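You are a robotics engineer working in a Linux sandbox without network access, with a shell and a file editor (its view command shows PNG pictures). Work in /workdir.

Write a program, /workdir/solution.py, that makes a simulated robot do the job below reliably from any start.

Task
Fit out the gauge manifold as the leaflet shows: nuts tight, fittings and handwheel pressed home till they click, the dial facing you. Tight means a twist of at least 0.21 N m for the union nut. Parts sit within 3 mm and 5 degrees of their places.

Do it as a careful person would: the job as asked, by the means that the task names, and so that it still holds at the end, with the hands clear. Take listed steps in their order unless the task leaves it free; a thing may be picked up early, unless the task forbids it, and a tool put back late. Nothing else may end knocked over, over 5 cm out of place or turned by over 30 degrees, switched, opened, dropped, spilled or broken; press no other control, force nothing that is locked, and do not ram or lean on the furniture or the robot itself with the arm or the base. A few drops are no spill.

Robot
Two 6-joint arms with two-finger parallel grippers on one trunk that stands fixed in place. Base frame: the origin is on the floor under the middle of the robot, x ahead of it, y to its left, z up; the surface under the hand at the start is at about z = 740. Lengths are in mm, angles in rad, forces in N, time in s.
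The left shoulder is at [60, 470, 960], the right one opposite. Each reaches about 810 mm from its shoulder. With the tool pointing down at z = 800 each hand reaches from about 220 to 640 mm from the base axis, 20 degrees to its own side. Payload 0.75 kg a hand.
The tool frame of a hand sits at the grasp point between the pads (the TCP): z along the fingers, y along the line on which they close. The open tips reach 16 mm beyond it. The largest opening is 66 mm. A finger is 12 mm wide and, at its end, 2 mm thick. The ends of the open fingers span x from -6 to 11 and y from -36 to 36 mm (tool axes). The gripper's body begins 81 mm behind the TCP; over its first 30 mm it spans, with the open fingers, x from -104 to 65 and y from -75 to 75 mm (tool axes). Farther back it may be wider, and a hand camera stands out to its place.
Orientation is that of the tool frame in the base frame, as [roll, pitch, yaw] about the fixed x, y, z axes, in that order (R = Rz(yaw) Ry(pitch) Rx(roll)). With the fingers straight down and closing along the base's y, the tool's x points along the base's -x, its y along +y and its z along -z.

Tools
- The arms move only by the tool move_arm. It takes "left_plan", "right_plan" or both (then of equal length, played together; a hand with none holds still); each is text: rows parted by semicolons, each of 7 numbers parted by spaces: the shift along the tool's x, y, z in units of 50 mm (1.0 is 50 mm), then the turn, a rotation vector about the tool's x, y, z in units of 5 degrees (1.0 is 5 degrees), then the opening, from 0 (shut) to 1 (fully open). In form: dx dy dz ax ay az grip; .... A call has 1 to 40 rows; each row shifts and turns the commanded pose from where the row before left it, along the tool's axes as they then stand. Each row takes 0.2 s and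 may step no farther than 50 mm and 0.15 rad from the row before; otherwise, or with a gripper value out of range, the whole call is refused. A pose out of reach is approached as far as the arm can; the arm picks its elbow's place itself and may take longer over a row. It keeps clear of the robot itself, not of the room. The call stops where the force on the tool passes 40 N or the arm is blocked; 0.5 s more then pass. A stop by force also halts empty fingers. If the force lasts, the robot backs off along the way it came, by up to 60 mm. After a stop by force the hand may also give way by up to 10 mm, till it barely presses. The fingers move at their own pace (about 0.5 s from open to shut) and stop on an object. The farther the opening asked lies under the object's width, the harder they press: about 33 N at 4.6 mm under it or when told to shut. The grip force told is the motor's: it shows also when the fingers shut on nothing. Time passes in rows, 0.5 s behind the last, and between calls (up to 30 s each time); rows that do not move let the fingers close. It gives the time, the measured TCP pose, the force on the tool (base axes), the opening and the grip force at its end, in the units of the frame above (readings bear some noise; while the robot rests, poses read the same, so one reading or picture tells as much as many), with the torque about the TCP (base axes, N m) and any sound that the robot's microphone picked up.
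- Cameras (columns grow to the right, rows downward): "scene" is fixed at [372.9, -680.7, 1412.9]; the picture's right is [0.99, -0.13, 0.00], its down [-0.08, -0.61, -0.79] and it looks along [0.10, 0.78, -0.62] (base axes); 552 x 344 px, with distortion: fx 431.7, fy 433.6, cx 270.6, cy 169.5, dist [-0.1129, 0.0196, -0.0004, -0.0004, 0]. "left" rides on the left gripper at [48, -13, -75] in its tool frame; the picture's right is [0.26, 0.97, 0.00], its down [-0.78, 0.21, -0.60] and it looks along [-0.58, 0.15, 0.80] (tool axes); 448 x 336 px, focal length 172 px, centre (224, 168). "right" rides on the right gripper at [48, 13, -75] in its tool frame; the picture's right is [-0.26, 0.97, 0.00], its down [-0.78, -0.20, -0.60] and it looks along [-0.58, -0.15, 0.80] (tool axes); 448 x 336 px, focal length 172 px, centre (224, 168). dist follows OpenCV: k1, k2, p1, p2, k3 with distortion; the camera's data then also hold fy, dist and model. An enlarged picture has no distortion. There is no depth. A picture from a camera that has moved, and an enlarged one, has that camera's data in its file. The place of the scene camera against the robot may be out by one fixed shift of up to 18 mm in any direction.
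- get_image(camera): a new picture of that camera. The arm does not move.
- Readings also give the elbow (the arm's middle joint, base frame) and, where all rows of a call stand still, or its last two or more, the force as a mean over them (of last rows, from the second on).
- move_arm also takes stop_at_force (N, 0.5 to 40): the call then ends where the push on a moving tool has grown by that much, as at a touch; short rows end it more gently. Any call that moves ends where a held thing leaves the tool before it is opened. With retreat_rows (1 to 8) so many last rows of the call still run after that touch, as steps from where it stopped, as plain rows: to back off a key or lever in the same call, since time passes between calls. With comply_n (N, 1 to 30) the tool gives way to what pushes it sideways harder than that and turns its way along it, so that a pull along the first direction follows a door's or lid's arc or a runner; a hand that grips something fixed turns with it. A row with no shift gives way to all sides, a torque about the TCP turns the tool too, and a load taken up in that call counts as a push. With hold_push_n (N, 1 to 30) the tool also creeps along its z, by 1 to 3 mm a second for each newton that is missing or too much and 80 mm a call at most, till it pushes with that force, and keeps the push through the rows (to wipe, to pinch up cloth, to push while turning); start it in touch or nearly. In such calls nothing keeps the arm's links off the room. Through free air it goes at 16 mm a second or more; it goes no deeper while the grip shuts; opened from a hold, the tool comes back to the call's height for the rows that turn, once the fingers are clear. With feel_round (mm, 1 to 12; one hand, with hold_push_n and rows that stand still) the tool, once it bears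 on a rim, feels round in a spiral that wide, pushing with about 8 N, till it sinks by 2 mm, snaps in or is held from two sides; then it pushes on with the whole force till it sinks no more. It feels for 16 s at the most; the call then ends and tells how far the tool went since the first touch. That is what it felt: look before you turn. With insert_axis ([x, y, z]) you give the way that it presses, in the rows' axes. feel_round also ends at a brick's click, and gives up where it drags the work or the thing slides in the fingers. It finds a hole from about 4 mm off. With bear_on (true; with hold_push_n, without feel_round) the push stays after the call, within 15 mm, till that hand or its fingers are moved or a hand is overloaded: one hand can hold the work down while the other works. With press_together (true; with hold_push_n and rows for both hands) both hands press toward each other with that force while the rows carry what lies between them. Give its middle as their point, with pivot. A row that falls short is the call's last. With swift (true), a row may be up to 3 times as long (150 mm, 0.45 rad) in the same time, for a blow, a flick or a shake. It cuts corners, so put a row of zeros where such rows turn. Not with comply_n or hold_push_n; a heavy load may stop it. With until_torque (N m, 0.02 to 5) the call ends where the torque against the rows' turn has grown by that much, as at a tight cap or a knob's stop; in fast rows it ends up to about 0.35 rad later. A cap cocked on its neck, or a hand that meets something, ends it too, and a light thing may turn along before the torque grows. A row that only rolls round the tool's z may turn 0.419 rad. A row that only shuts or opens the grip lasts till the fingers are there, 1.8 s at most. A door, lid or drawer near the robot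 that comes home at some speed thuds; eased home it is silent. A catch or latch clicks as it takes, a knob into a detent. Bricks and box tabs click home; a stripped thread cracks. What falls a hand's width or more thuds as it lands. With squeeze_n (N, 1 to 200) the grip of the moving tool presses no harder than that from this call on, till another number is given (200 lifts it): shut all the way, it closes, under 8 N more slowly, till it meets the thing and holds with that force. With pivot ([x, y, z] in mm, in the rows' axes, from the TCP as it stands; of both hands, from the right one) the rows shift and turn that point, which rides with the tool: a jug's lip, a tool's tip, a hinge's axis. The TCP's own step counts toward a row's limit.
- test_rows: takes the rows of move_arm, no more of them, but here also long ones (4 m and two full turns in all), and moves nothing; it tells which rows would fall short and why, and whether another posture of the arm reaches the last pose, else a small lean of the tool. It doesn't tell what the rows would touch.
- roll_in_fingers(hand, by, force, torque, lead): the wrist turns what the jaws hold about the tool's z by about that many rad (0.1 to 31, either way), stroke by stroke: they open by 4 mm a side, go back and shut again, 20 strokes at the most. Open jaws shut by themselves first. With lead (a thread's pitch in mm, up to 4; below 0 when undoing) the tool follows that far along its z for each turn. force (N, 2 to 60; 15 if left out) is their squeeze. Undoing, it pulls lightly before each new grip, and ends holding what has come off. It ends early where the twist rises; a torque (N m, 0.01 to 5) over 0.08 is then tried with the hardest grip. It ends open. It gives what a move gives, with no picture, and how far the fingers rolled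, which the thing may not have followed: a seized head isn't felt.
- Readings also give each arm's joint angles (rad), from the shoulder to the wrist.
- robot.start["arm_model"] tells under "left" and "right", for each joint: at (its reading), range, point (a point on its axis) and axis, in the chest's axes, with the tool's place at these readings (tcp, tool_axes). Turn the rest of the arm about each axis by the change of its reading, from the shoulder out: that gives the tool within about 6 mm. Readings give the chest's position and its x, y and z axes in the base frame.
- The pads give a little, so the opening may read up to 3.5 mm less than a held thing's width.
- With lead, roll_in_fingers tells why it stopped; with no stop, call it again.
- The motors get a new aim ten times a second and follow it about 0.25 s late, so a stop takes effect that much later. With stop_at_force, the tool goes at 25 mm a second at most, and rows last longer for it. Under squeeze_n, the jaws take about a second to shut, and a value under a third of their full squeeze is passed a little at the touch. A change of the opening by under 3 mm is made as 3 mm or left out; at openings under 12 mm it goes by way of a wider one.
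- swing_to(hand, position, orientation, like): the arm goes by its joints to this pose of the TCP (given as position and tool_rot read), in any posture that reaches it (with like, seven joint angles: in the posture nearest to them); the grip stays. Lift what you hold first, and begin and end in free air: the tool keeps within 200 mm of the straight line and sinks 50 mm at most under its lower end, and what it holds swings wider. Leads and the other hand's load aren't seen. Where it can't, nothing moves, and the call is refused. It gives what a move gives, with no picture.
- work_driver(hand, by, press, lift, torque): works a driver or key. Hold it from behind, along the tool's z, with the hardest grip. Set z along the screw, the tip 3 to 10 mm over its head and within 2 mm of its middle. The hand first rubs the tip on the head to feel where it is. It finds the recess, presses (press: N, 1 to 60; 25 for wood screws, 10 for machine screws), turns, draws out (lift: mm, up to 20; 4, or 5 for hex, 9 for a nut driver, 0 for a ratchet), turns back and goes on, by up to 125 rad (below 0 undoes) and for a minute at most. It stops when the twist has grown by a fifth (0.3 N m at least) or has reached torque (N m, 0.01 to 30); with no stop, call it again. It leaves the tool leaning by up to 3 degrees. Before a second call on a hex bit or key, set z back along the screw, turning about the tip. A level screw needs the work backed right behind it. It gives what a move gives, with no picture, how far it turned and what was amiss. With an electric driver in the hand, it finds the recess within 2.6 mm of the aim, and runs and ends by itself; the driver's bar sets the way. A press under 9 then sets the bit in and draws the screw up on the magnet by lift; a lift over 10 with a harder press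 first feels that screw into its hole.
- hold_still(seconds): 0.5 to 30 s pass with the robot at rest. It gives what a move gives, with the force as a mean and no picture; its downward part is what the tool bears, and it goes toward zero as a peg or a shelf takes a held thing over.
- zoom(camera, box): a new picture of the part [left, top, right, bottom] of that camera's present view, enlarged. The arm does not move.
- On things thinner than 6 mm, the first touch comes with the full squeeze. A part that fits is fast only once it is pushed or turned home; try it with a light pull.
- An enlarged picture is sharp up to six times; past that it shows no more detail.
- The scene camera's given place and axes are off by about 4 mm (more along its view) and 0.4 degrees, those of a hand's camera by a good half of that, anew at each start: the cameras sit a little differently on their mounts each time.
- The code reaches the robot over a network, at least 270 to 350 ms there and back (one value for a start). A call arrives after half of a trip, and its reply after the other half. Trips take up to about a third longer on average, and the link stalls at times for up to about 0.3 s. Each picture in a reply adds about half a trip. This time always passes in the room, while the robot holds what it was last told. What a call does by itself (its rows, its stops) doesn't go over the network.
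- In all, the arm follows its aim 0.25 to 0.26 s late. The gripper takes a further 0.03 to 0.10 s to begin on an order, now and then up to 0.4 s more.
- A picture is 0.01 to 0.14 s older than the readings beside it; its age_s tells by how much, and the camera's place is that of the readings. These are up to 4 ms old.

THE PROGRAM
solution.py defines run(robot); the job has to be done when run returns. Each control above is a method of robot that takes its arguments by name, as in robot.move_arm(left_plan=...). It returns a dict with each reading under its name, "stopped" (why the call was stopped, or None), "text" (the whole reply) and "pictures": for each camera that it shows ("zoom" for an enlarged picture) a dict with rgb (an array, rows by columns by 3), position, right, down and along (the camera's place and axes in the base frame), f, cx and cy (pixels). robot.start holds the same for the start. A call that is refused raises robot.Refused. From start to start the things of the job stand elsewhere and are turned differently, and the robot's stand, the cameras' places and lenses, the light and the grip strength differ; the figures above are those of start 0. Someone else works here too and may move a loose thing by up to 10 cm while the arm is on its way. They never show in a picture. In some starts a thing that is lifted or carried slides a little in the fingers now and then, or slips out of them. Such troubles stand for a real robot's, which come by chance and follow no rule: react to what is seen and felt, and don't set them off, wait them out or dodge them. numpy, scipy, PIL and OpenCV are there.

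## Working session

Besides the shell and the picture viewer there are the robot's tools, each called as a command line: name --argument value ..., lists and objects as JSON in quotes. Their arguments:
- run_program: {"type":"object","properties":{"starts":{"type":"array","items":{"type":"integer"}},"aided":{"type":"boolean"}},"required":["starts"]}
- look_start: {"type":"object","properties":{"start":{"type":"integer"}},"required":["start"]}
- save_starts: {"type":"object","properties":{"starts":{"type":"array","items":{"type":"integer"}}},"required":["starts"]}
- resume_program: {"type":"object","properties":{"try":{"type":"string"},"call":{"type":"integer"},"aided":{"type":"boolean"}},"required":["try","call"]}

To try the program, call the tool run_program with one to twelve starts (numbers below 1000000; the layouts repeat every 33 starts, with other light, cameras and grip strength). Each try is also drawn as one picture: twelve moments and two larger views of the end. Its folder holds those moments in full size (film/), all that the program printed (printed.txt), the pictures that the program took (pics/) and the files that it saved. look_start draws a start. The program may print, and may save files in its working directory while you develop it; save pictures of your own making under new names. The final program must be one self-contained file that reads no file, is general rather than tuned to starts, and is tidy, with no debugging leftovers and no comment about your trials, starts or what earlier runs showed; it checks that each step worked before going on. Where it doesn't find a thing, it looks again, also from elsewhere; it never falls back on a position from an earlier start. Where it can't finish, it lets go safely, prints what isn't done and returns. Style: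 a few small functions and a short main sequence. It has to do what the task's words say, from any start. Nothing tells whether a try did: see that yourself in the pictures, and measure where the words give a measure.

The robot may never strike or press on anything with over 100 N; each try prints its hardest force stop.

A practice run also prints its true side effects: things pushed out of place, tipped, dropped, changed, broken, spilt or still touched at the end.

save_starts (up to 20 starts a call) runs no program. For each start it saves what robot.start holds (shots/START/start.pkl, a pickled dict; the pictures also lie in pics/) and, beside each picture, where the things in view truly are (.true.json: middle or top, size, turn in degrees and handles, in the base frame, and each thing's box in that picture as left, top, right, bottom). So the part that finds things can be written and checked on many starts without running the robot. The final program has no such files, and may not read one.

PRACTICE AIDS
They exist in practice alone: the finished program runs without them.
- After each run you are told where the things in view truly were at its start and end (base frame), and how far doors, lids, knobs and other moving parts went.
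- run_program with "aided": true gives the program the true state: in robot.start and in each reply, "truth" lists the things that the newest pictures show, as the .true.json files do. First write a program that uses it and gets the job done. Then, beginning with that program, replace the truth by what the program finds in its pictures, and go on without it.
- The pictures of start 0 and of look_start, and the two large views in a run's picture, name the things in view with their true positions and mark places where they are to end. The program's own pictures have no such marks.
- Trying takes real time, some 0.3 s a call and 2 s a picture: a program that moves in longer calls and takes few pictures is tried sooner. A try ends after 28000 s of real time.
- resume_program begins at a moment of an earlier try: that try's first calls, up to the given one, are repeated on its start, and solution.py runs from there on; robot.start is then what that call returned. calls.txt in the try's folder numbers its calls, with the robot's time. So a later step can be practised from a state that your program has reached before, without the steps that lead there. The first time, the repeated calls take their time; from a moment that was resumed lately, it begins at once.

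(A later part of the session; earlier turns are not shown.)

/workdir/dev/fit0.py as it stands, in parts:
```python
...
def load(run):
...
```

```bash
cd /workdir; cat dev/src/10_geometry.py; cat dev/src/30_arm.py
```

```text
"""Fit out the gauge manifold: ferrules, union nuts, fittings, handwheel.

All places are in the manifold's frame (mm): the origin is on the bench under
the bar, x runs across it away from the robot, y along it and z up.  Each arm
calibrates itself in that frame from its own camera's pictures of the manifold.
"""
from dataclasses import dataclass

import cv2
import numpy as np
from scipy.ndimage import gaussian_filter1d, map_coordinates
from scipy.spatial.transform import Rotation

UP = np.array([0.0, 0.0, 1.0])
BENCH_Z = 740.0

# The manifold and its rack.
PORTS = {"dial": 120.0, "sensor": 54.0, "vent": -12.0, "hose": -78.0}
PORT_TOP, VALVE_Y, STEM_TOP = 56.0, -140.0, 62.0
FEET_Y = (87.0, -111.0)
RACK_X = 110.0
SLOTS = {"vent": -110.0, "dial": -40.0, "hose": 30.0, "sensor": 100.0}

# Each part as slices from its foot up: from, to, half sizes in x and y, radius.
SHAPES = {
    "ferrule": [(0, 12, 0, 0, 8)],
    "nut": [(0, 18.5, 0, 0, 16)],
    "handwheel": [(0, 24, 0, 0, 18)],
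    "hose": [(0, 38, 0, 0, 6), (38, 51, 0, 0, 9), (51, 78, 0, 0, 7)],
    "vent": [(0, 38, 0, 0, 6), (38, 70, 0, 0, 12.5)],
    "sensor": [(0, 38, 0, 0, 6), (38, 88, 0, 0, 15), (88, 96, 0, 0, 6)],
    "dial": [(0, 47, 0, 0, 7), (47, 96, 11, 17, 0), (54, 89, 11, 24.5, 0)],
}

# The arms.
UPPER_ARM, FOREARM, HAND, ELBOW_BEND = 305.87, 300.0, 199.8, 0.196
SHOULDERS = {"left": np.array([60.0, 470.0, 960.0]), "right": np.array([60.0, -470.0, 960.0])}
FULL_OPENING = 66.0
PAD_X, TIP_Z = 3.15, 16.0


class Failed(Exception):
    """A step could not be done."""


# ---------------------------------------------------------------- geometry

def vec(*values):
    return np.array(values, float)


def unit(v):
    return v / np.linalg.norm(v, axis=-1, keepdims=True)


def rot_z(a):
    c, s = np.cos(a), np.sin(a)
    return np.array([[c, -s, 0], [s, c, 0], [0, 0, 1]])


def rot_y(a):
    c, s = np.cos(a), np.sin(a)
    return np.array([[c, 0, s], [0, 1, 0], [-s, 0, c]])


def turn(rotvec):
    return Rotation.from_rotvec(rotvec).as_matrix()


def rotvec(R):
    return Rotation.from_matrix(R).as_rotvec()


def attitude(yaw, tilt):
    """Tool axes: fingers down, leaning `tilt` degrees toward the heading `yaw`."""
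    return rot_z(np.radians(yaw)) @ rot_y(np.pi - np.radians(tilt))


@dataclass
class Pose:
    p: np.ndarray
    R: np.ndarray

    def __matmul__(self, other):
        if isinstance(other, Pose):
            return Pose(self.p + self.R @ other.p, self.R @ other.R)
        return self.p + np.asarray(other, float) @ self.R.T

    def inv(self):
        return Pose(-self.R.T @ self.p, self.R.T)

    def shifted(self, by):
        return Pose(self.p + by, self.R)

    def nudged(self, step):
        """Shifted by step[:3] and turned about its own origin by step[3:]."""
        return Pose(self.p + step[:3], turn(step[3:]) @ self.R)

    def minus(self, other):
        return np.r_[self.p - other.p, rotvec(self.R @ other.R.T)]

    def swung(self, centre, angle):
        """Turned about the upright line through `centre`."""
        Q = rot_z(angle)
        return Pose(centre + Q @ (self.p - centre), Q @ self.R)


def upright(p):
    return Pose(np.array(p, float), np.eye(3))


def links(q):
    """Joint points, joint axes and tool pose, measured from the shoulder."""
    waist = rot_z(q[0])
    fore = waist @ rot_y(q[1] + q[2])
    rolled = fore @ rot_z(q[3])
    R = rolled @ rot_y(q[4]) @ rot_z(q[5])
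    elbow = UPPER_ARM * (waist @ rot_y(q[1] + ELBOW_BEND))[:, 2]
    wrist = elbow + FOREARM * fore[:, 2]
    points = np.array([0 * UP, 0 * UP, elbow, wrist, wrist, wrist])
    axes = np.array([UP, waist[:, 1], waist[:, 1], fore[:, 2], rolled[:, 1], R[:, 2]])
    return points, axes, Pose(wrist + HAND * R[:, 2], R)


def forward(q):
    return links(q)[2]


def inverse(pose):
    """Joint angles for a tool pose measured from the shoulder."""
    w = pose.p - HAND * pose.R[:, 2]
    bend = np.arccos(np.clip((w @ w - UPPER_ARM ** 2 - FOREARM ** 2) / (2 * UPPER_ARM * FOREARM), -1, 1))
    lean = np.arctan2(np.hypot(w[0], w[1]), w[2]) - np.arctan2(
        FOREARM * np.sin(bend), UPPER_ARM + FOREARM * np.cos(bend))
    waist = np.arctan2(w[1], w[0])
    W = (rot_z(waist) @ rot_y(lean + bend)).T @ pose.R
    return vec(waist, lean - ELBOW_BEND, bend + ELBOW_BEND, np.arctan2(W[1, 2], W[0, 2]),
               np.arccos(np.clip(W[2, 2], -1, 1)), np.arctan2(W[2, 1], -W[2, 0]))


def jacobian(q, point):
    """How a point riding on the tool shifts, and the tool turns, with each joint."""
    points, axes, _ = links(q)
    return np.vstack([np.cross(axes, point - points).T, axes.T])


def solid(x, y, z0, z1, half_x=0.0, half_y=0.0, radius=0.0):
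    """An upright box, cylinder or rounded box."""
    return vec(x, y, z0, z1, half_x, half_y, radius)


def clearance(points, solids):
    """Signed distance from each point to the nearest solid."""
    s, p = np.asarray(solids), points[..., None, :]
    d = np.abs(p[..., :2] - s[:, :2]) - s[:, 4:6]
    side = np.linalg.norm(np.maximum(d, 0), axis=-1) + np.minimum(d.max(-1), 0) - s[:, 6]
    level = np.maximum(s[:, 2] - p[..., 2], p[..., 2] - s[:, 3])
    outside = np.hypot(np.maximum(side, 0), np.maximum(level, 0))
    return (outside + np.minimum(np.maximum(side, level), 0)).min(-1)


def hidden(eye, points, solids):
    """Which points have a solid's bounding box between them and the eye."""
    s = np.asarray(solids)
    half = s[:, 4:6] + 0.9 * s[:, 6:] - 0.5
    low, high = np.c_[s[:, :2] - half, s[:, 2] + 0.5], np.c_[s[:, :2] + half, s[:, 3] - 0.5]
    start, way = points[:, None], (eye - points)[:, None] + 1e-9
    a, b = (low - start) / way, (high - start) / way
    enter, leave = np.minimum(a, b).max(-1), np.maximum(a, b).min(-1)
    return ((enter < leave) & (leave > 0) & (enter < 1)).any(1)


def fixture_solids():
    solids = [solid(0, -4.7, 10, 38, 18.5, 164), solid(0, 172, 10, 38, 15, 14),
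              solid(0, VALVE_Y, 38, 50, radius=13), solid(0, VALVE_Y, 50, STEM_TOP, radius=4),
              solid(RACK_X, -5, 0, 25, 15, 130), solid(RACK_X, -5, 0, 6.5, 15, 148)]
    solids += [solid(0, y, 0, 10.5, 39, 10.5) for y in FEET_Y]
    solids += [solid(x, y, 10, 13.7, radius=5.8) for x in (-31, 31) for y in FEET_Y]
    return solids + [solid(0, y, 38, PORT_TOP, radius=12.5) for y in PORTS.values()]


@dataclass(eq=False)
class Part:
    kind: str
    foot: np.ndarray

    def solids(self):
        x, y, z = self.foot
        return [solid(x, y, z + z0, z + z1, *size) for z0, z1, *size in SHAPES[self.kind]]


def finger_corners(width, side):
    """Cross-sections (level, corner, xyz) of one finger in the tool frame."""
    levels = [(TIP_Z, -1.7, 8.0, 0.0, 2.4), (-33, -19, 18.2, 4.7, 23), (-52, -27, 31, 6.5, 26), (-60, -24, 28, 7, 26)]
    return np.array([[(x, side * (width / 2 + y), z) for x, y in ((x0, y0), (x1, y0), (x1, y1), (x0, y1))]
                     for z, x0, x1, y0, y1 in levels])


def lattice(xs, ys, zs):
    return np.stack(np.meshgrid(xs, ys, zs), -1).reshape(-1, 3).astype(float)


def hand_points(width, side):
    """Points on the fingers, and on the gripper's body and camera, in the tool frame."""
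    fingers = []
    for corners in (finger_corners(width, 1), finger_corners(width, -1)):
        rings = np.concatenate([np.linspace(corners[0], corners[1], 9)[:-1], corners[1:]])
        fingers.append(np.concatenate([np.linspace(rings, np.roll(rings, 1, 1), 4)[:-1]]).reshape(-1, 3))
    body = [lattice(np.linspace(-25, 30, 5), np.linspace(-75, 75, 11), [-73]),
            lattice([30], np.linspace(-75, 75, 11), [-88, -103]),
            lattice(np.linspace(-104, -38, 6), np.linspace(-22, 22, 4), [-88]),
            lattice([42, 53, 65], -side * vec(2, 13, 24), [-68, -80, -92]),
            lattice([32], [-25, 0, 25], np.arange(-118, -215, -15))]
    return np.concatenate(fingers), np.concatenate(body)




# ---------------------------------------------------------------- the arms

READING_NOISE = spread_of(0.35, 0.08)
ENCODER_STEP = 2 * np.pi / 4096
JOINT_PLAY = np.radians([0.1, 1.1, 0.25, 0.12, 0.12, 0.25])
JOINT_STIFFNESS = 1000 * vec(43, 265, 227, 10.4, 37, 10.4)
JOINT_SAG = np.radians([0.0, 0.8, -0.1, 0.0, 0.25, 0.0])


class Arm:
    """One arm with its calibration, its camera and what is known of its joints' friction.

    The calibration holds the shoulder's place (3), the joints' zero errors (6)
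    and the error of the camera's mount (6).
    """

    def __init__(self, robot, name):
        self.robot, self.name = robot, name
        self.side = 1 if name == "left" else -1
        self.take(robot.start)
        self.aim, self.unloaded, self.opening = self.q, self.q, self.width
        self.sag, self.play, self.sense = JOINT_SAG.copy(), JOINT_PLAY.copy(), np.zeros(6)
        self.mount = self.read.inv() @ Picture(robot.start["pictures"][name]).pose
        self.mount_spread = spread_of(2.5, 0.3)
        self.place_in(upright([0, 0, 0]))
        self.held = None

    def take(self, reply):
        self.reply = reply
        self.read = Pose(vec(*reply[self.name + "_position"]),
                         Rotation.from_euler("xyz", reply[self.name + "_tool_rot"]).as_matrix())
        coarse = np.delete(reply[self.name + "_joint angles"], 2) * [-self.side, 1, 1, -self.side, 1, -self.side]
        tool = forward(coarse)
        J = jacobian(coarse, tool.p)
        miss = self.read.shifted(-SHOULDERS[self.name]).minus(tool)
        self.q = coarse + ENCODER_STEP ** 2 / 12 * J.T @ np.linalg.solve(
            ENCODER_STEP ** 2 / 12 * J @ J.T + spread_of(0.25, 0.05), miss)
        self.width = reply[self.name + "_grip_width"]
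        return reply

    # Calibration.

    def place_in(self, manifold):
        """Begin the calibration anew from a rough pose of the manifold in the base frame."""
        self.sightings = []
        self.first = np.r_[manifold.inv() @ SHOULDERS[self.name], -rotvec(manifold.R)[2], np.zeros(11)]
        self.calibration = self.first.copy()
        self.first_spread = np.diag(np.r_[18, 18, 5, np.radians([2.5, 1, 1, 3, 2, 3]), np.zeros(6)] ** 2)
        self.first_spread[9:, 9:] = self.mount_spread
        self.spread = self.first_spread

    @property
    def shoulder(self):
        return self.calibration[:3]

    @property
    def eye(self):
        """The camera's pose in the tool frame."""
        return self.mount.nudged(self.calibration[9:])

    def tool_at(self, q):
        return forward(q + self.calibration[3:9]).shifted(self.shoulder)

    @property
    def pose(self):
        return self.tool_at(self.q)

    def joints_for(self, pose):
        return inverse(pose.shifted(-self.shoulder)) - self.calibration[3:9]

    def camera_at(self, q):
        """The camera's pose and its derivative by the calibration."""
        tool = self.tool_at(q)
        camera = tool @ self.eye
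        joints = jacobian(q + self.calibration[3:9], camera.p - self.shoulder)
        return camera, np.hstack([np.eye(6)[:, :3], joints, np.kron(np.eye(2), tool.R)])

    def learn(self, fit):
        """Add a sighting of the manifold and solve the calibration again."""
        weight = np.linalg.solve(np.eye(6) + fit.information @ READING_NOISE, fit.information)
        self.sightings.append((self.q, fit.pose, weight))
        stiffness = np.linalg.inv(self.first_spread)
        for _ in range(3 if len(self.sightings) < 6 else 1):
            normal, pull = stiffness.copy(), stiffness @ (self.first - self.calibration)
            for q, seen, weight in self.sightings:
                camera, J = self.camera_at(q)
                miss = seen.minus(camera)
                trust = 1.0 if len(self.sightings) < 6 else 1 / (1 + miss @ weight @ miss / 30)
                normal += trust * J.T @ weight @ J
                pull += trust * J.T @ weight @ miss
            self.spread = np.linalg.inv(normal)
            self.calibration = self.calibration + self.spread @ pull

    def measure_mount(self):
        """Find the camera's place on the hand from the open fingertips in its picture."""
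        reply = self.robot.zoom(camera=self.name, box=[144, 92, 304, 212])
        pic = Picture(reply["pictures"]["zoom"], self.mount)
        edges, tool = finger_edges(self.width), upright([0, 0, 0])
        dark = np.minimum(pic.rgb.mean(2), 70) / 130
        rough = align(pic, lambda _: [(dark, edges)], self.mount, self.mount_spread, 30, thing=tool)
        fit = align(pic, lambda _: [(pic.grey, edges)], self.mount, self.mount_spread, 5, rough.pose, tool)
        if fit.share < 0.75:
            return False
        self.mount = fit.pose
        self.mount_spread = np.linalg.inv(fit.information + np.linalg.inv(self.mount_spread)) + spread_of(0.15, 0.02)
        return True

    # Pictures.

    def picture(self, around=None, radius=0.0):
        """The whole view, or an enlarged one of a ball of that radius round a place."""
        camera = self.pose @ self.eye
        if around is None:
            data = self.robot.get_image(camera=self.name)["pictures"][self.name]
        else:
            view = self.robot.start["pictures"][self.name]
            local, size = camera.inv() @ around, vec(*view["rgb"].shape[1::-1])
            half = size / size[1] * np.clip(view["f"] * radius / local[2], size[1] / 12, size[1] / 2.1)
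            middle = np.clip(vec(view["cx"], view["cy"]) + view["f"] * local[:2] / local[2], half, size - half)
            box = [int(v) for v in np.r_[middle - half, middle + half]]
            data = self.robot.zoom(camera=self.name, box=box)["pictures"]["zoom"]
        pic = Picture(data, camera)
        for side in (-1, 1):
            corners = self.pose @ finger_corners(self.width, side)
            pic.cover(corners[:2].reshape(-1, 3))
            pic.cover(corners[1:].reshape(-1, 3))
        return pic

    def sight(self, pic, solids):
        """Correct the picture's pose and the calibration by the manifold, if that is in view."""
        _, J = self.camera_at(self.q)
        fit = locate_camera(pic, solids, J @ self.spread @ J.T + READING_NOISE)
        if fit:
            self.learn(fit)
            pic.pose = fit.pose
        return fit

    # Motion.

    def rows_through(self, aims):
        """Rows that lead the commanded pose through these joint angles."""
        rows = []
        for aim in aims:
            start, end = forward(self.aim), forward(aim)
            step = end.minus(start)
            count = int(max(np.linalg.norm(step[:3]) / 48, np.linalg.norm(step[3:]) / 0.145)) + 1
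            for k in range(count):
                R = start.nudged(step * k / count).R
                rows.append(np.r_[R.T @ step[:3] / 50, np.degrees(R.T @ step[3:]) / 5] / count)
            self.aim = aim
        return rows

    def play_rows(self, rows, **options):
        for at in range(0, len(rows), 40):
            plan = "; ".join(" ".join(f"{v:.5f}" for v in (*row, self.opening / FULL_OPENING))
                             for row in rows[at:at + 40])
            if self.take(self.robot.move_arm(**{self.name + "_plan": plan}, **options))["stopped"]:
                self.aim = self.unloaded = self.q
                break
        return self.reply

    def drive(self, path, rest=1, push=None, **options):
        """Lead the joints along a path, aiming beyond it by their friction and sag.

        With `push`, the tool is in touch with something and presses down with that force.
        """
        aims, last, run = [], self.q, np.zeros(6)
        for q in path:
            step = q - last
            moves = np.abs(step) > np.radians(0.015)
            run = np.where(moves & (np.sign(step) != self.sense), 0, run) + np.abs(step) * moves
            self.sense = np.where(moves, np.sign(step), self.sense)
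            load = -(push or 0) * jacobian(q, forward(q).p)[2] / JOINT_STIFFNESS
            unloaded = np.where(run > 0, q + self.sense * self.play - self.sag, self.unloaded)
            aims.append(unloaded + load)
            last, self.unloaded = q, unloaded
        reply = self.play_rows(self.rows_through(aims) + [np.zeros(6)] * rest, **options)
        if push is None and not reply["stopped"]:
            self.sag += (self.q - last) * np.where(run > np.radians(0.5), 0.6, 0.7 * (run > 0))
            self.sag = self.sag.clip(JOINT_SAG - 0.025, JOINT_SAG + 0.025)
        return reply

    def toward(self, goal, point, q=None):
        """Joint angles near q that bring a point of the tool to its place in the goal pose.

        The tool may lean a little, so that the stiff shoulder need not turn back.
        """
        q = self.q if q is None else q
        pose = self.tool_at(q)
        miss = np.r_[goal @ point - pose @ point, goal.minus(pose)[3:]]
        J = jacobian(q + self.calibration[3:9], pose @ point - self.shoulder)
        weight = np.linalg.inv(spread_of([0.1, 0.1, 0.5], 1.0))
        for shoulder in (2.0, 1e-4):
            effort = np.diag(np.radians([2.0, shoulder, 2.0, 0.3, 1.0, 0.5]) ** -2)
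            step = np.linalg.solve(J.T @ weight @ J + effort, J.T @ weight @ miss)
            if step[1] * self.sense[1] >= 0:
                break
        return q + step

    def settle(self, goal, point, tolerance=0.4):
        """Bring a point of the tool exactly over its place in the goal pose; tell how far off it is."""
        for _ in range(10):
            miss = goal @ point - self.pose @ point
            if np.hypot(*miss[:2]) < tolerance and miss[2] > -1.0:
                break
            self.drive([self.toward(goal, point)])
        return goal @ point - self.pose @ point

    def press(self, goal, point, force, sink=1.0):
        """Push a point of the tool a step down toward its place in the goal pose; tell its height over it."""
        height = (self.pose @ point - goal @ point)[2]
        self.sense[1] = 1
        self.drive([self.toward(goal.shifted(UP * (height - sink)), point)], rest=2, push=force)
        return (self.pose @ point - goal @ point)[2]

    def straight(self, goal, step=30.0, start=None):
        """Joint angles along the straight line to a pose."""
        start = start or self.pose
        way = goal.minus(start)
        count = int(max(np.linalg.norm(way[:3]) / step, np.linalg.norm(way[3:]) / 0.11)) + 1
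        return [self.joints_for(start.nudged(way * k / count)) for k in range(1, count + 1)]

    def go(self, goal, step=30.0, **options):
        return self.drive(self.straight(goal, step), **options)

    def swing(self, goal):
        """Go by the joints, in free air."""
        way = self.joints_for(goal) - self.q
        count = int(np.abs(way / [0.06, 0.06, 0.09, 0.12, 0.12, 0.12]).max()) + 1
        return self.drive([self.q + way * k / count for k in range(1, count + 1)])

    def grip(self, opening, **options):
        self.opening = float(np.clip(opening, 0, FULL_OPENING))
        return self.play_rows([np.zeros(6)] * 2, **options)

    def stretch(self, pose):
        """Distance from the shoulder to the wrist."""
        return np.linalg.norm(pose.p - HAND * pose.R[:, 2] - self.shoulder)

    def within_reach(self, pose, limit=595.0):
        """The pose, drawn in toward the shoulder if it lies too far out."""
        w = pose.p - HAND * pose.R[:, 2] - self.shoulder
        excess = np.hypot(*w[:2]) - np.sqrt(limit ** 2 - w[2] ** 2)
        return pose.shifted(-max(excess, 0) * unit(w * [1, 1, 0]))

    def heading_to(self, place):
        return np.degrees(np.arctan2(*(place - self.shoulder)[1::-1]))
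```

```bash
cd /workdir; cat dev/src/20_vision.py dev/src/40_cell.py dev/src/45_plan.py
```

```text
# ---------------------------------------------------------------- pictures

class Picture:
    """A pinhole picture, the pose of its camera and the pixels that the hand covers."""

    def __init__(self, data, pose=None):
        self.rgb = data["rgb"].astype(np.float32)
        self.f, self.centre = data["f"], vec(data["cx"], data["cy"]) - 0.5
        self.size = vec(*self.rgb.shape[1::-1])
        axes = turn(rotvec(np.column_stack([data["right"], data["down"], data["along"]])))
        self.pose = pose or Pose(np.array(data["position"], float), axes)
        self.covered = np.zeros(self.rgb.shape[:2], np.uint8)
        grey = self.rgb.mean(2)
        self.grey = grey / np.clip(np.percentile(grey, 75), 60, None)

    def pixels(self, local):
        return self.centre + self.f * local[..., :2] / np.maximum(local[..., 2:], 1.0)

    def project(self, points):
        return self.pixels(self.pose.inv() @ points)

    def on_level(self, uv, z):
        """Where the ray through a pixel meets the height z."""
        ray = self.pose.R @ np.r_[(uv - self.centre) / self.f, 1.0]
        return self.pose.p + ray * (z - self.pose.p[2]) / min(ray[2], -1e-6)

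    def cover(self, points):
        hull = cv2.convexHull(self.project(points).clip(-1e4, 1e4).astype(np.int32))
        cv2.fillConvexPoly(self.covered, hull, 1)
        cv2.polylines(self.covered, [hull], True, 1, 7)

    def shows(self, uv):
        inside = ((uv > 3) & (uv < self.size - 4)).all(-1)
        u, v = np.moveaxis(np.round(uv).clip(0, self.size - 1).astype(int), -1, 0)
        return inside & (self.covered[v, u] == 0)


# An edge model is an array (sample, 3, xyz) of point, tangent and way to the brighter side.

def line(a, b, bright, count):
    a, b = vec(*a), vec(*b)
    points = a + (np.arange(count)[:, None] + 0.5) / count * (b - a)
    return np.stack(np.broadcast_arrays(points, unit(b - a), vec(*bright)), 1)


def circle(centre, radius, bright_outside, count=24):
    a = np.arange(count) * 2 * np.pi / count
    out = np.c_[np.cos(a), np.sin(a), 0 * a]
    return np.stack([vec(*centre) + radius * out, np.cross(UP, out), out if bright_outside else -out], 1)


def hexagon(centre, radius):
    corners = [centre + radius * vec(np.sin(a), np.cos(a), 0) for a in np.arange(7) * np.pi / 3]
    return np.concatenate([line(a, b, unit(centre - (a + b) / 2), 2) for a, b in zip(corners, corners[1:])])


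def outline(a, b, out, z0, z1, eye, bright_outside, count):
    """The outline of an upright face from a to b: its foot if it faces the eye, else its top."""
    out = vec(*out, 0)
    z = z0 if (eye[:2] - a) @ out[:2] > 0 else z1
    return line((*a, z), (*b, z), out if bright_outside else -out, count)


def fixture_edges(eye):
    edges = [hexagon(vec(x, y, 13.7), 5.8) for x in (-31, 31) for y in FEET_Y]
    edges += [hexagon(vec(RACK_X + 0.7, y, 6.7), 5.9) for y in (-144.8, 135.2)]
    for y in PORTS.values():
        edges += [circle((0, y, PORT_TOP), 8.77, True), circle((0, y, PORT_TOP), 11.73, False)]
    edges.append(outline((-15, -168.5), (15, -168.5), (0, -1), 9.6, 38.1, eye, False, 5))
    for s in (-1, 1):
        edges.append(outline((18.5 * s, -165), (18.5 * s, 155), (s, 0), 9.6, 38.1, eye, False, 30))
        x = RACK_X + 0.7 + 14.9 * s
        edges.append(outline((x, -130), (x, 120), (s, 0), 0, 25, eye, True, 24))
        for y in FEET_Y:
            edges.append(outline((39.2 * s, y - 8), (39.2 * s, y + 8), (s, 0), 0, 10.6, eye, True, 5))
            edges += [outline((22 * s, y + 10.5 * t), (38 * s, y + 10.5 * t), (0, t), 0, 10.6, eye, True, 5)
                      for t in (-1, 1)]
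    return np.concatenate(edges)


def finger_edges(width):
    edges = []
    for s in (-1, 1):
        y = s * width / 2
        outer, back = vec(8.0, y + 2.4 * s, TIP_Z), vec(0.206, 0.425 * s, -1)
        inner, flank = vec(-1.7, y, TIP_Z), vec(-0.35, 0.096 * s, -1)
        edges += [line(outer + back, outer + 25 * back, (0, s, 1), 14),
                  line((7.0, y, TIP_Z), (-0.7, y, TIP_Z), (0, -s, 0), 10),
                  line(inner + flank, inner + 40 * flank, (0, -s, 0), 14)]
    return np.concatenate(edges)


def project_edges(pic, edges, in_camera):
    """Pixels of the samples and their normals toward the brighter side."""
    points = edges[:, 0]
    uv = pic.pixels(in_camera @ points)
    along = pic.pixels(in_camera @ (points + 0.1 * edges[:, 1])) - uv
    bright = pic.pixels(in_camera @ (points + 0.1 * edges[:, 2])) - uv
    normal = unit(np.c_[-along[:, 1], along[:, 0]] + 1e-12)
    return uv, normal * np.sign((normal * bright).sum(1))[:, None]


def find_steps(image, uv, normal, reach):
    """Offset along each normal of the best dark-to-bright step, and its strength."""
    t = np.arange(-reach - 2, reach + 2.01, 0.5)
    at = uv[:, None] + t[:, None] * normal[:, None]
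    profile = map_coordinates(image, [at[..., 1], at[..., 0]], order=1, mode="nearest")
    slope = 2 * gaussian_filter1d(profile, 1.6, axis=1, order=1, mode="nearest")
    peak = (slope >= np.roll(slope, 1, 1)) & (slope >= np.roll(slope, -1, 1)) & (np.abs(t) <= reach)
    merit = np.where(peak, slope * np.exp(-0.5 * (t / reach) ** 2), 0)
    i, k = np.arange(len(uv)), merit.argmax(1).clip(1, len(t) - 2)
    before, top, after = slope[i, k - 1], slope[i, k], slope[i, k + 1]
    offset = t[k] + 0.25 * (before - after) / np.minimum(before - 2 * top + after, -1e-6)
    return offset, np.where(merit[i, k] > 0, top, 0)


@dataclass
class Fit:
    pose: Pose
    information: np.ndarray
    found: int
    share: float


def align(pic, model, prior, spread, reach, start=None, thing=None):
    """Refine a pose until the model's edges lie on the picture's.

    model(pose) gives pairs of image and edges.  The pose is that of the edges'
    frame, or, where `thing` gives that frame, the pose of the camera.
    `spread` is the covariance of `prior`, `reach` the first search range in pixels.
    """
    pose, stiffness = start or prior, np.linalg.inv(spread)
    finest = 1.5 * np.sqrt(pic.f / 172)
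    in_camera = (lambda x: x.inv() @ thing) if thing else (lambda x: pic.pose.inv() @ x)
    steps = np.diag([1e-2] * 3 + [1e-4] * 3)
    for reach in np.geomspace(max(reach, 1.5 * finest), finest, 5):
        points, normals, targets, weights = [], [], [], []
        for image, edges in model(pose):
            uv, normal = project_edges(pic, edges, in_camera(pose))
            seen = pic.shows(uv)
            offset, strength = find_steps(image, uv[seen], normal[seen], reach)
            points.append(edges[seen, 0])
            normals.append(normal[seen])
            targets.append(uv[seen] + offset[:, None] * normal[seen])
            weights.append(np.clip(strength / 0.05, 0, 1) * (strength > 0.012))
        points, normals, targets, weights = map(np.concatenate, (points, normals, targets, weights))

        def misfit(x):
            return ((pic.pixels(in_camera(x) @ points) - targets) * normals).sum(1)

        for _ in range(3):
            r = misfit(pose)
            J = np.array([(misfit(pose.nudged(d)) - r) / d.sum() for d in steps]).T
            w = weights ** 2 / (1 + (4 * r / reach) ** 2) / (0.4 * reach) ** 2
            information = J.T @ (w[:, None] * J)
            pose = pose.nudged(-np.linalg.solve(information + stiffness,
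                                                J.T @ (w * r) + stiffness @ pose.minus(prior)))
    good = (weights > 0.25) & (np.abs(misfit(pose)) < 0.5 * finest)
    return Fit(pose, information, int(good.sum()), good.sum() / max(len(good), 1))


def spread_of(shift, degrees):
    return np.diag(np.r_[np.broadcast_to(shift, 3), np.radians(np.broadcast_to(degrees, 3))] ** 2.0)


def edge_field(image, blur, floor):
    """Gradient directions of the image, fading out where it is flat."""
    smooth = cv2.GaussianBlur(image, (0, 0), blur)
    gradient = np.dstack([cv2.Sobel(smooth, cv2.CV_32F, 1, 0), cv2.Sobel(smooth, cv2.CV_32F, 0, 1)]) / 8
    return gradient / (np.linalg.norm(gradient, axis=2, keepdims=True) + floor)


def coarse_turns(pic, edges, degrees):
    """The few turns of the camera, within so many degrees, that best lay the edges on the picture."""
    field = edge_field(pic.grey, 1.6 * pic.f / 172, 0.012) * (pic.covered == 0)[..., None]
    _, normal = project_edges(pic, edges, pic.pose.inv())
    across, about = np.arange(-degrees, degrees + 0.1, 0.8), np.arange(-degrees, degrees + 0.1, 2.0) * 0.7
    turns = np.radians(np.stack(np.meshgrid(across, across, about), -1).reshape(-1, 3))
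    local = pic.pose.inv() @ edges[:, 0]
    score = []
    for chunk in np.array_split(turns, len(turns) // 500 + 1):
        uv = pic.pixels(local @ turn(chunk))
        u, v = np.moveaxis(np.round(uv).clip(0, pic.size - 1).astype(int), -1, 0)
        score.append((field[v, u] * normal).sum((1, 2)))
    score, best = np.concatenate(score), []
    for _ in range(4):
        best.append(turns[score.argmax()])
        score[np.linalg.norm((turns - best[-1]) * [1, 1, 0.5], axis=1) < np.radians(2)] = -np.inf
    return [Pose(pic.pose.p, pic.pose.R @ turn(t)) for t in best]


def locate_camera(pic, solids, spread):
    """Fit the camera's pose to the manifold in its picture; None if the manifold is not made out."""
    def model(pose):
        edges = fixture_edges(pose.p)
        return [(pic.grey, edges[~hidden(pose.p, edges[:, 0], solids)])]

    distance = np.linalg.norm(pic.pose.p - vec(0, np.clip(pic.pose.p[1], -150, 150), 40))
    doubt = np.sqrt(np.diag(spread)[3:].max()) + np.sqrt(np.diag(spread)[:3].max()) / distance
    if doubt > np.radians(1.2):
        starts, reach = coarse_turns(pic, model(pic.pose)[0][1], min(13, 3 * np.degrees(doubt))), 0.035
    else:
        starts, reach = [pic.pose], 2.5 * doubt
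    fit = max((align(pic, model, pic.pose, spread, reach * pic.f, start, upright([0, 0, 0])) for start in starts),
              key=lambda fit: fit.found * fit.share)
    return fit if fit.found >= (100 if len(starts) > 1 else 30) and fit.share > 0.55 else None


def colour_blobs(pic, channel):
    """Middles of the largest patches in which one colour channel clearly leads."""
    rgb = cv2.GaussianBlur(pic.rgb, (0, 0), 1)
    lead = (rgb[..., channel] + 10) / (np.delete(rgb, channel, 2).max(2) + 10)
    mask = (lead > (1.7, 1.25, 1.45)[channel]) & (pic.covered == 0)
    _, _, stats, middles = cv2.connectedComponentsWithStats(mask.astype(np.uint8))
    order = 1 + np.argsort(-stats[1:, cv2.CC_STAT_AREA])[:12]
    return [(middles[i], stats[i, cv2.CC_STAT_AREA]) for i in order]


def guess_manifold(pic):
    """Rough pose of the manifold in the base frame, from the red vent and the blue sensor in the rack."""
    def candidates(channel, height, face):
        for uv, area in colour_blobs(pic, channel):
            place = pic.on_level(uv, BENCH_Z + height)
            size = area * ((pic.pose.inv() @ place)[2] / pic.f) ** 2 / face
            if 0.25 < size < 2.5:
                yield place, abs(np.log(size))

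    span, guesses = SLOTS["sensor"] - SLOTS["vent"], []
    for vent, vent_doubt in candidates(0, 68, 600):
        for sensor, sensor_doubt in candidates(2, 70, 1400):
            way = sensor - vent
            stretch, heading = np.hypot(*way[:2]) / span, np.arctan2(-way[0], way[1])
            if 0.8 < stretch < 1.25 and abs(heading) < 0.8:
                middle = vec(*(vent + sensor)[:2] / 2, BENCH_Z)
                origin = middle - rot_z(heading) @ vec(RACK_X, SLOTS["vent"] + span / 2, 0)
                guesses.append((vent_doubt + sensor_doubt + 8 * abs(stretch - 1), Pose(origin, rot_z(heading))))
    return min(guesses, key=lambda guess: guess[0])[1] if guesses else None


# ---------------------------------------------------------------- the cell

def undistorted(data):
    lens = np.array([[data["f"], 0, data["cx"]], [0, data.get("fy", data["f"]), data["cy"]], [0, 0, 1]])
    square = lens * [[1], [0], [1]] + [[0, 0, 0], [0, data["f"], data["cy"]], [0, 0, 0]]
    return dict(data, rgb=cv2.undistort(data["rgb"], lens, vec(*data.get("dist", [0] * 5)), None, square))


class Cell:
    """Both arms and all that is known of the things on the bench."""

    def __init__(self, robot):
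        self.robot = robot
        self.arms = [Arm(robot, "left"), Arm(robot, "right")]
        self.parts = [Part(kind, vec(RACK_X, y, 4.0)) for kind, y in SLOTS.items()]
        self.active = None

    def solids(self, but=None):
        return fixture_solids() + [s for part in self.parts if part is not but for s in part.solids()]

    def park(self, arm):
        arm.swing(Pose(arm.shoulder + rot_z(arm.calibration[3]) @ vec(200, -70 * arm.side, 20),
                       attitude(np.degrees(arm.calibration[3]), 0)))

    def use(self, arm):
        """Make this the working arm, with the other one out of its way."""
        if self.active and self.active is not arm:
            self.rise(self.active)
            self.park(self.active)
        self.active = arm

    def rise(self, arm):
        pose = arm.pose
        if pose.p[2] < 200:
            arm.go(arm.within_reach(pose.shifted(UP * (200 - pose.p[2]))))

    def find_manifold(self):
        for arm in self.arms:
            arm.measure_mount()
            arm.place_in(upright([0, 0, 0]))
            self.park(arm)
        self.scene = Picture(undistorted(self.robot.get_image(camera="scene")["pictures"]["scene"]))
        manifold = guess_manifold(self.scene)
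        if not manifold:
            raise Failed("the manifold was not found")
        for arm in self.arms:
            arm.place_in(manifold)

    def view_of(self, arm, target, yaw, tilt, distance, ahead=0.3):
        """The tool pose whose camera has the target in view, clear of the fingers."""
        R = attitude(yaw, tilt)
        ray = R @ arm.eye.R @ unit(vec(0, -ahead, 1))
        return Pose(target - distance * ray - R @ arm.eye.p, R)

    def calibrate(self, arm):
        self.use(arm)
        target = vec(20, 20 * arm.side, 30)
        heading = arm.heading_to(target)
        for yaw, tilt, distance in ((0, 5, 300), (-35, 15, 260), (0, 35, 250), (35, 15, 240), (15, -5, 220)):
            view = self.view_of(arm, target, heading + yaw * arm.side, tilt, distance)
            view = view.shifted(UP * max(0, 150 - view.p[2]))
            arm.swing(arm.within_reach(view, 570))
            arm.sight(arm.picture(), self.solids())


# ---------------------------------------------------------------- planning

SURROUNDINGS = [solid(0, 0, -100, 0, 1000, 1000)] + [
    solid(330 + 0.3 * z, -60, z, 280, 100, 400) for z in range(0, 280, 40)]


def holding(point, yaw, tilt, pad_z):
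    """The tool pose that has this point between its pads."""
    R = attitude(yaw, tilt)
    return Pose(point - R @ vec(PAD_X, 0, pad_z), R)


def comfortable(arm, pose, limit=598.0):
    q = arm.joints_for(pose)
    return arm.stretch(pose) <= limit and 0.25 < q[4] < 2.1 and abs(q[3]) < 1.5 and abs(q[5]) < 2.8


def room_for(arm, pose, width, solids):
    """Clearance of the fingers, and of the rest of the hand and the forearm."""
    fingers, body = hand_points(width, arm.side)
    joints = links(arm.joints_for(pose) + arm.calibration[3:9])[0] + arm.shoulder
    forearm = clearance(np.linspace(joints[2], joints[3], 12), solids).min() - 35
    return clearance(pose @ fingers, solids).min(), min(clearance(pose @ body, solids).min(), forearm)


def load_points(arm):
    """Points on the held part, in the tool frame."""
    part, grasp = arm.held
    rings = [circle((0, 0, z), np.hypot(half_x, half_y) + radius, True, 10)[:, 0]
             for z0, z1, half_x, half_y, radius in SHAPES[part.kind] for z in np.linspace(z0, z1, 3)]
    return grasp @ np.concatenate(rings)


def path_room(arm, path, solids):
    """The least clearance along a path of joint angles."""
    room = np.inf
    for q in path:
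        pose = arm.tool_at(q)
        room = min(room, *room_for(arm, pose, arm.width, solids))
        if arm.held:
            room = min(room, clearance(pose @ load_points(arm), solids).min())
    return room


def by_joints(start, end):
    count = int(np.abs((end - start) / [0.05, 0.05, 0.08, 0.1, 0.1, 0.12]).max()) + 1
    return list(np.linspace(start, end, count + 1)[1:])


def route(arm, goal, solids):
    """Joint angles that lead up, across and down to the goal, as low as leaves good room."""
    start, best = arm.pose, (-np.inf, None)
    for height in (0, 100, 130, 160, 190, 220, 250):
        over = [arm.within_reach(pose.shifted(UP * max(height - pose.p[2], rise)), 600)
                for pose, rise in ((start, 0), (goal, 12))]
        across = by_joints(arm.joints_for(over[0]), arm.joints_for(over[1]))
        up, down = arm.straight(over[0], 25), arm.straight(goal, 10, over[1])
        room = min(path_room(arm, across, solids) - 10, path_room(arm, up + down, solids) + 4)
        if room > best[0]:
            best = room, up + across + down
        if room > 6:
            break
    return best
```

```bash
cd /workdir; cat dev/xh.py dev/xm.py dev/e4.py dev/t_plan.py dev/build.py dev/show.py
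```

```text
import pickle
np.set_printoptions(precision=2,suppress=True,linewidth=170)
LOG=[]
def keep(tag,**k): LOG.append(dict(tag=tag,**k))
def dump(): pickle.dump(LOG,open('log.pkl','wb'))
def plain(pic): return dict(rgb=pic.rgb.astype(np.uint8),f=pic.f,centre=pic.centre,p=pic.pose.p,R=pic.pose.R,covered=pic.covered)
def true_parts(truth,M=None):
    if M is None:
        d=[t for t in truth if t['name']=='dial gauge'][0]; M=vec(*d['centre'][:2],740)+[-110,40,0]
    return M,[(t['name'],vec(*t['centre'])-M,t['yaw'],t['tilt']) for t in truth]
class Spy:
    """logs every call"""
    def __init__(s,robot):
        s._r=robot; s.start=robot.start; s.Refused=robot.Refused; s.n=0; s.f=open('spy.txt','w'); s.calls=[]; s.truth=None
    def __getattr__(s,name):
        fn=getattr(s._r,name)
        def call(**k):
            r=fn(**k); s.n+=1
            if r.get('truth'): s.truth=r['truth']
            s.calls.append((name,k,{a:b for a,b in r.items() if a not in('pictures','truth','arm_model')}))
            short={a:(b if not a.endswith('_plan') else '%d rows'%(b.count(';')+1)) for a,b in k.items()}
            s.f.write(f'#{s.n} {name} {short}\n'+(r['text']+'\n' if name not in('zoom','get_image') else '')); s.f.flush()
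            return r
        return call
    def note(s,*a): s.f.write('>> '+' '.join(str(x) for x in a)+'\n'); s.f.flush()
    def save(s): pickle.dump(s.calls,open('calls.pkl','wb'))
_drive=Arm.drive
def drive(s,path,*a,**k):
    r=_drive(s,path,*a,**k)
    s.robot.note('goal',np.degrees(path[-1]),'miss',np.degrees(s.q-path[-1]),'read-aim',np.degrees(s.q-s.aim),'sense',s.sense.astype(int),'reach %.0f'%np.linalg.norm(links(s.aim)[0][3]))
    return r
Arm.drive=drive
def travel(c,a,goal,but=None):
    room,path=route(a,goal,c.solids(but or (a.held and a.held[0]))+SURROUNDINGS)
    a.robot.note('travel room',room,len(path)); a.drive(path)
def snap(a,tag,t,r):
    keep(tag,pic=plain(a.picture(t,r)),t=t,tool=(a.pose.p,a.pose.R))
def status(a,tag):
    r=a.reply; n=a.name
    s=f"{tag}: t{r['t']} p{a.pose.p} w{a.width} F{r.get(n+'_mean force',r[n+'_wrist_force'])} T{r[n+'_ft_torque']} g{r[n+'_finger_force']} {r['stopped']}"
    a.robot.note(s); print(s)
def setup(robot):
    robot=Spy(robot); c=Cell(robot); M,T=true_parts(robot.start['truth'])
    for n,p,_,_ in T:
        k=n.split()[-1]
        if k in('ferrule','nut','handwheel'): c.parts.append(Part(k,vec(p[0],p[1],0)))
    c.M=M; c.find_manifold(); return robot,c,M
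def nearest(c,kind,p): return min((x for x in c.parts if x.kind==kind),key=lambda x:np.linalg.norm(x.foot-p))
def pick(c,a,part,h,yaw,tilt,pad_z,opening,lift=25):
    g=holding(part.foot+UP*h,yaw,tilt,pad_z); pt=vec(PAD_X,0,pad_z)
    a.opening=opening; travel(c,a,g.shifted(UP*(SHAPES[part.kind][-1][1]-h+18)))
    a.sight(a.picture(),c.solids()); snap(a,'over',part.foot+UP*h,25)
    a.go(g.shifted(UP*4),step=6); m=a.settle(g,pt); print('settle',m)
    a.grip(0); status(a,'grip'); a.held=(part,a.pose.inv()@upright(part.foot)); snap(a,'grip',part.foot+UP*h,25)
    a.go(a.pose.shifted(UP*lift),step=8); status(a,'lift'); snap(a,'lift',a.pose@pt,25)
def over(c,a,foot,yaw,tilt,clear=6):
    part,grasp=a.held; R=attitude(yaw,tilt); g=Pose(foot-R@grasp.p,R)
    travel(c,a,g.shifted(UP*(clear+12))); a.sight(a.picture(),c.solids())
    a.go(g.shifted(UP*(clear+3)),step=4); m=a.settle(g.shifted(UP*clear),grasp.p,0.3); print('settle',m); snap(a,'above',foot,25)
    return g
def lower(a,g,pt,dz,step=1.5,**k):
    q=a.q; path=[]; z0=(a.pose@pt-g@pt)[2]
    for z in np.linspace(z0,dz,int((z0-dz)/step)+2)[1:]:
        q=a.toward(g.shifted(UP*z),pt,q); q=a.toward(g.shifted(UP*z),pt,q); path.append(q)
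    return a.drive(path,push=0,**k)

def where(c,a,near=5):
    c.robot.get_image(camera=a.name); t=c.robot.truth
    print('   truth',[(x['name'].split()[-1],(vec(*x['centre'])-c.M).tolist(),x['yaw'],x['tilt']) for x in t if abs(x['centre'][0]-c.M[0])<near])
def extra(a): return ' '.join(l for l in a.reply['text'].split('\n') if not l.startswith(('left','right','chest','t:')))
def stroke(c,a,centre,y0,y1,tilt,pad_z,torque=None,step=6):
    pt=vec(PAD_X,0,pad_z); g=holding(centre,y0,tilt,pad_z)
    m=a.settle(g,pt,0.6)
    a.grip(0); w=a.width; p0=a.pose
    n=int(abs(y1-y0)/step)+1
    path=[a.joints_for(p0.swung(centre,np.radians(y1-y0)*k/n)) for k in range(1,n+1)]
    a.drive(path,push=4,rest=2,**({'until_torque':torque} if torque else {}))
    r=a.reply; lag=np.degrees(a.q-a.aim); turned=np.degrees(a.pose.minus(p0)[5])
    a.robot.note('stroke',m,'w',w,'turned %.1f'%turned,'lag',lag,'off',a.pose@pt-centre,'T',r[a.name+'_ft_torque'],'F',r[a.name+'_wrist_force'],extra(a))
    a.drive([a.q],push=0); a.grip(44); return turned
def back(c,a,centre,y0,tilt,pad_z,step=7):
    p0=a.pose; ya=np.degrees(np.arctan2(-p0.R[0,1],p0.R[1,1])); d=(y0-ya+180)%360-180; n=int(abs(d)/step)+1
    a.drive([a.joints_for(holding(centre,ya+d*k/n,tilt,pad_z)) for k in range(1,n+1)])
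def nutstate(c,a,y):
    c.robot.get_image(camera=a.name)
    c.robot.note('truth',[(x['name'].split()[-1],(vec(*x['centre'])-c.M).tolist(),x['yaw'],x['tilt']) for x in c.robot.truth if abs(x['centre'][0]-c.M[0])<5 and abs(x['centre'][1]-c.M[1]-y)<5])

def insert(c,a,g,pt,forces,stop=-99):
    for f in forces:
        h=a.press(g,pt,f); r=a.reply
        a.robot.note('press',f,a.pose@pt-g@pt,'F',r[a.name+'_mean force'][2],'tilt',np.degrees(a.pose.minus(g)[3:]),extra(a))
        if h<stop or 'click' in r['text']: break
def release(a,w,up=20):
    a.drive([a.q],push=0); a.grip(w); a.held=None; a.go(a.pose.shifted(UP*up),step=8)
def run(robot):
    robot,c,M=setup(robot); a=c.arms[1]; c.calibrate(a)
    port=vec(0,-78,56); yaw=a.heading_to(port)
    f=nearest(c,'ferrule',vec(-56,-62,0))
    pick(c,a,f,9,a.heading_to(f.foot),0,14,30)
    g=over(c,a,port,yaw,0,2.5); pt=a.held[1].p
    insert(c,a,g,pt,[0,0,0,1,2,3,4,6,8,10,12,15,18,21,24,27]); release(a,26); f.foot=port-6*UP; where(c,a)
    n=nearest(c,'nut',vec(-62,-201,0)); 
    globals()['PAD_X']=0.0
    pick(c,a,n,11,a.heading_to(n.foot),0,9,48)
    g=over(c,a,port+6*UP,yaw,0,3); pt=a.held[1].p
    lower(a,g,pt,-5); insert(c,a,g,pt,[0,1,2,3,4,5,5,5]); a.drive([a.q],push=0); a.grip(44); a.held=None
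    centre=port+UP*(11-4.3)
    for i in range(7):
        back(c,a,centre,yaw+85,0,9); t=stroke(c,a,centre,yaw+85,yaw-85,0,9,0.3); nutstate(c,a,-78); centre[2]-=0.7
        if t>-150: break
    n.foot=vec(0,-78,47.7); a.go(a.pose.shifted(UP*30),step=8); snap(a,'nut',port+10*UP,25)
    globals()['PAD_X']=3.15
    h=nearest(c,'hose',vec(0,0,0)); 
    pick(c,a,h,46,a.heading_to(h.foot),22,10,36,lift=45)
    g=over(c,a,vec(0,-78,66.2),yaw,22,3); pt=a.held[1].p
    insert(c,a,g,pt,[0,0,0,1,2,3,3,3]); snap(a,'hose',port+10*UP,25)
    for f in [4]*8+[6,6,8,8,10,10,12,14,16,18,20,22,24,26,28,30]:
        hh=a.press(g,pt,f,2.0); r=a.reply; robot.note('press',f,a.pose@pt-g@pt,'F',r[a.name+'_mean force'][2],'tilt',np.degrees(a.pose.minus(g)[3:]),extra(a))
        if 'click' in r['text']: print(r.keys()); break
    release(a,40,50); h.foot=vec(0,-78,38); where(c,a); snap(a,'hose',port+30*UP,50)
    w=nearest(c,'handwheel',vec(0,0,0)); pick(c,a,w,17,a.heading_to(w.foot),0,10,52)
    g=over(c,a,vec(0,-140,62),yaw-40,0,3); pt=a.held[1].p
    insert(c,a,g,pt,[0,0,0,1,2,3,3,3,4,4,4,4,6,6,8,10,12,14,16,18,20,22,24,26,28,30]); release(a,48,30); where(c,a); snap(a,'wheel',vec(0,-140,62),30)
    dump(); robot.save()
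import sys,json,time; sys.path.insert(0,'/workdir/dev')
from sol import *
import pickle
np.set_printoptions(precision=1,suppress=True,linewidth=170)
class Fake:
    def __init__(s,start): s.start=start
def layout(st):
    S=pickle.load(open(f'/workdir/shots/{st}/start.pkl','rb')); T={}
    for cam in('scene','left','right'):
        t=json.load(open(f'/workdir/shots/{st}/pics/000_{cam}.true.json'))
        for x in (t if isinstance(t,list) else t['things']): T[(x['name'],tuple(x['centre']))]=x
    T=list(T.values())
    for name,y in(('dial gauge',-40),('vent fitting',-110),('vacuum sensor',100)):
        d=[t for t in T if t['name']==name]
        if d: M=vec(d[0]['centre'][0]-110,d[0]['centre'][1]-y,740); break
    c=Cell(Fake(S))
    for a in c.arms: a.place_in(upright(M))
    for t in T:
        k=t['name'].split()[-1]
        if k in('ferrule','nut','handwheel'): c.parts.append(Part(k,vec(*(vec(*t['centre'])-M)[:2],0)))
    return c,M
if __name__=='__main__':
  H={'ferrule':(9.5,14,25),'nut':(12,10,41),'handwheel':(18,10,41)}
  for st in range(20):
    c,M=layout(st); out=[]
    for p in c.parts[4:]:
        h,pz,w=H[p.kind]; S=c.solids(p)+SURROUNDINGS[1:]; best=None
        for tilt in range(0,72,4):
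            for a in c.arms:
                for dy in range(-180,180,10):
                    g=holding(p.foot+h*UP,a.heading_to(p.foot)+dy,tilt,pz)
                    if not comfortable(a,g): continue
                    f,b=room_for(a,g,w,S); r=min(f,b-4)
                    if best is None or min(r,3)>min(best[0],3): best=(r,a.name[0],tilt,dy)
            if best and best[0]>=3: break
        if best is None or best[0]<3 or best[2]>24: out.append(f'{p.kind}{p.foot[:2]} '+('none' if best is None else '%.1f %s t%d y%d'%best))
    print(st,M[:2],len(c.parts)-4,' | '.join(out))
import sys,glob,os
os.chdir(os.path.dirname(os.path.abspath(__file__)))
s=''.join(open(f).read() for f in sorted(glob.glob('src/*.py')))
open('sol.py','w').write(s)
for f in sys.argv[1:]: s+='\n\n'+open(f).read()
open('../solution.py','w').write(s)
compile(s,'solution.py','exec')
import pickle,cv2,numpy as np,sys
sys.path.insert(0,'/workdir/dev'); from plot import grid
# show.py run cols scale [indices...]
L=[l for l in pickle.load(open(f'/workdir/runs/{sys.argv[1]}/log.pkl','rb')) if 'pic' in l]
idx=[int(i) for i in sys.argv[4:]] or range(len(L)); s=float(sys.argv[3]); ims=[]
for i in idx:
    im=cv2.resize(cv2.rotate(L[i]['pic']['rgb'],cv2.ROTATE_180)[...,::-1],(int(448*s),int(336*s)),interpolation=cv2.INTER_AREA)
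    cv2.putText(im,f"{i} {L[i]['tag']}",(3,12),0,0.45,(0,255,255)); ims.append(im)
grid(ims,int(sys.argv[2]),'/tmp/a.png')
```

View /workdir/start0/pics/000_scene.png

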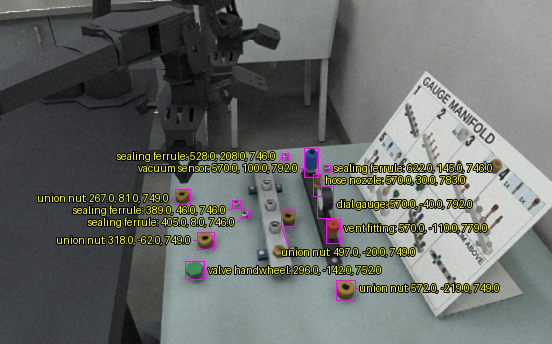

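```bash
cd /workdir; ls runs; for r in runs/01[4-9]*; do echo $r $(python3 -c "
import pickle,sys
try:
    L=pickle.load(open('$r/log.pkl','rb')); print(len(L),[l['tag'] for l in L][:30])
except Exception as e: print(e)
"); done
```

```text
002_start0
003_start0
004_start0
005_start0
005_start6
005_start8
006_start0
007_start0
007_start6
008_start0
009_start0
010_start0
011_start6
012_start6
013_start6
014_start6
015_start6
016_start6
017_start6
018_start6
019_start6
runs/014_start6 10 ['over', 'grip', 'lift', 'above', 'out', 'over', 'grip', 'lift', 'above', 'open']
runs/015_start6 10 ['over', 'grip', 'lift', 'above', 'out', 'over', 'grip', 'lift', 'above', 'open']
runs/016_start6 [Errno 2] No such file or directory: 'runs/016_start6/log.pkl'
runs/017_start6 [Errno 2] No such file or directory: 'runs/017_start6/log.pkl'
runs/018_start6 20 ['over', 'grip', 'lift', 'above', 'over', 'grip', 'lift', 'above', 'nut', 'over', 'grip', 'lift', 'above', 'hose', 'hose', 'over', 'grip', 'lift', 'above', 'wheel']
runs/019_start6 8 ['side24', 'back24', 'back66', 'back0', 'front24', 'front42', 'side224', 'diag24']
```

```bash
cd /workdir; python3 dev/show.py 018_start6 4 0.85 0 1 2 3 4 5 7 8 9 10 11 12 15 16 18 19
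```

```text
(no output)
```

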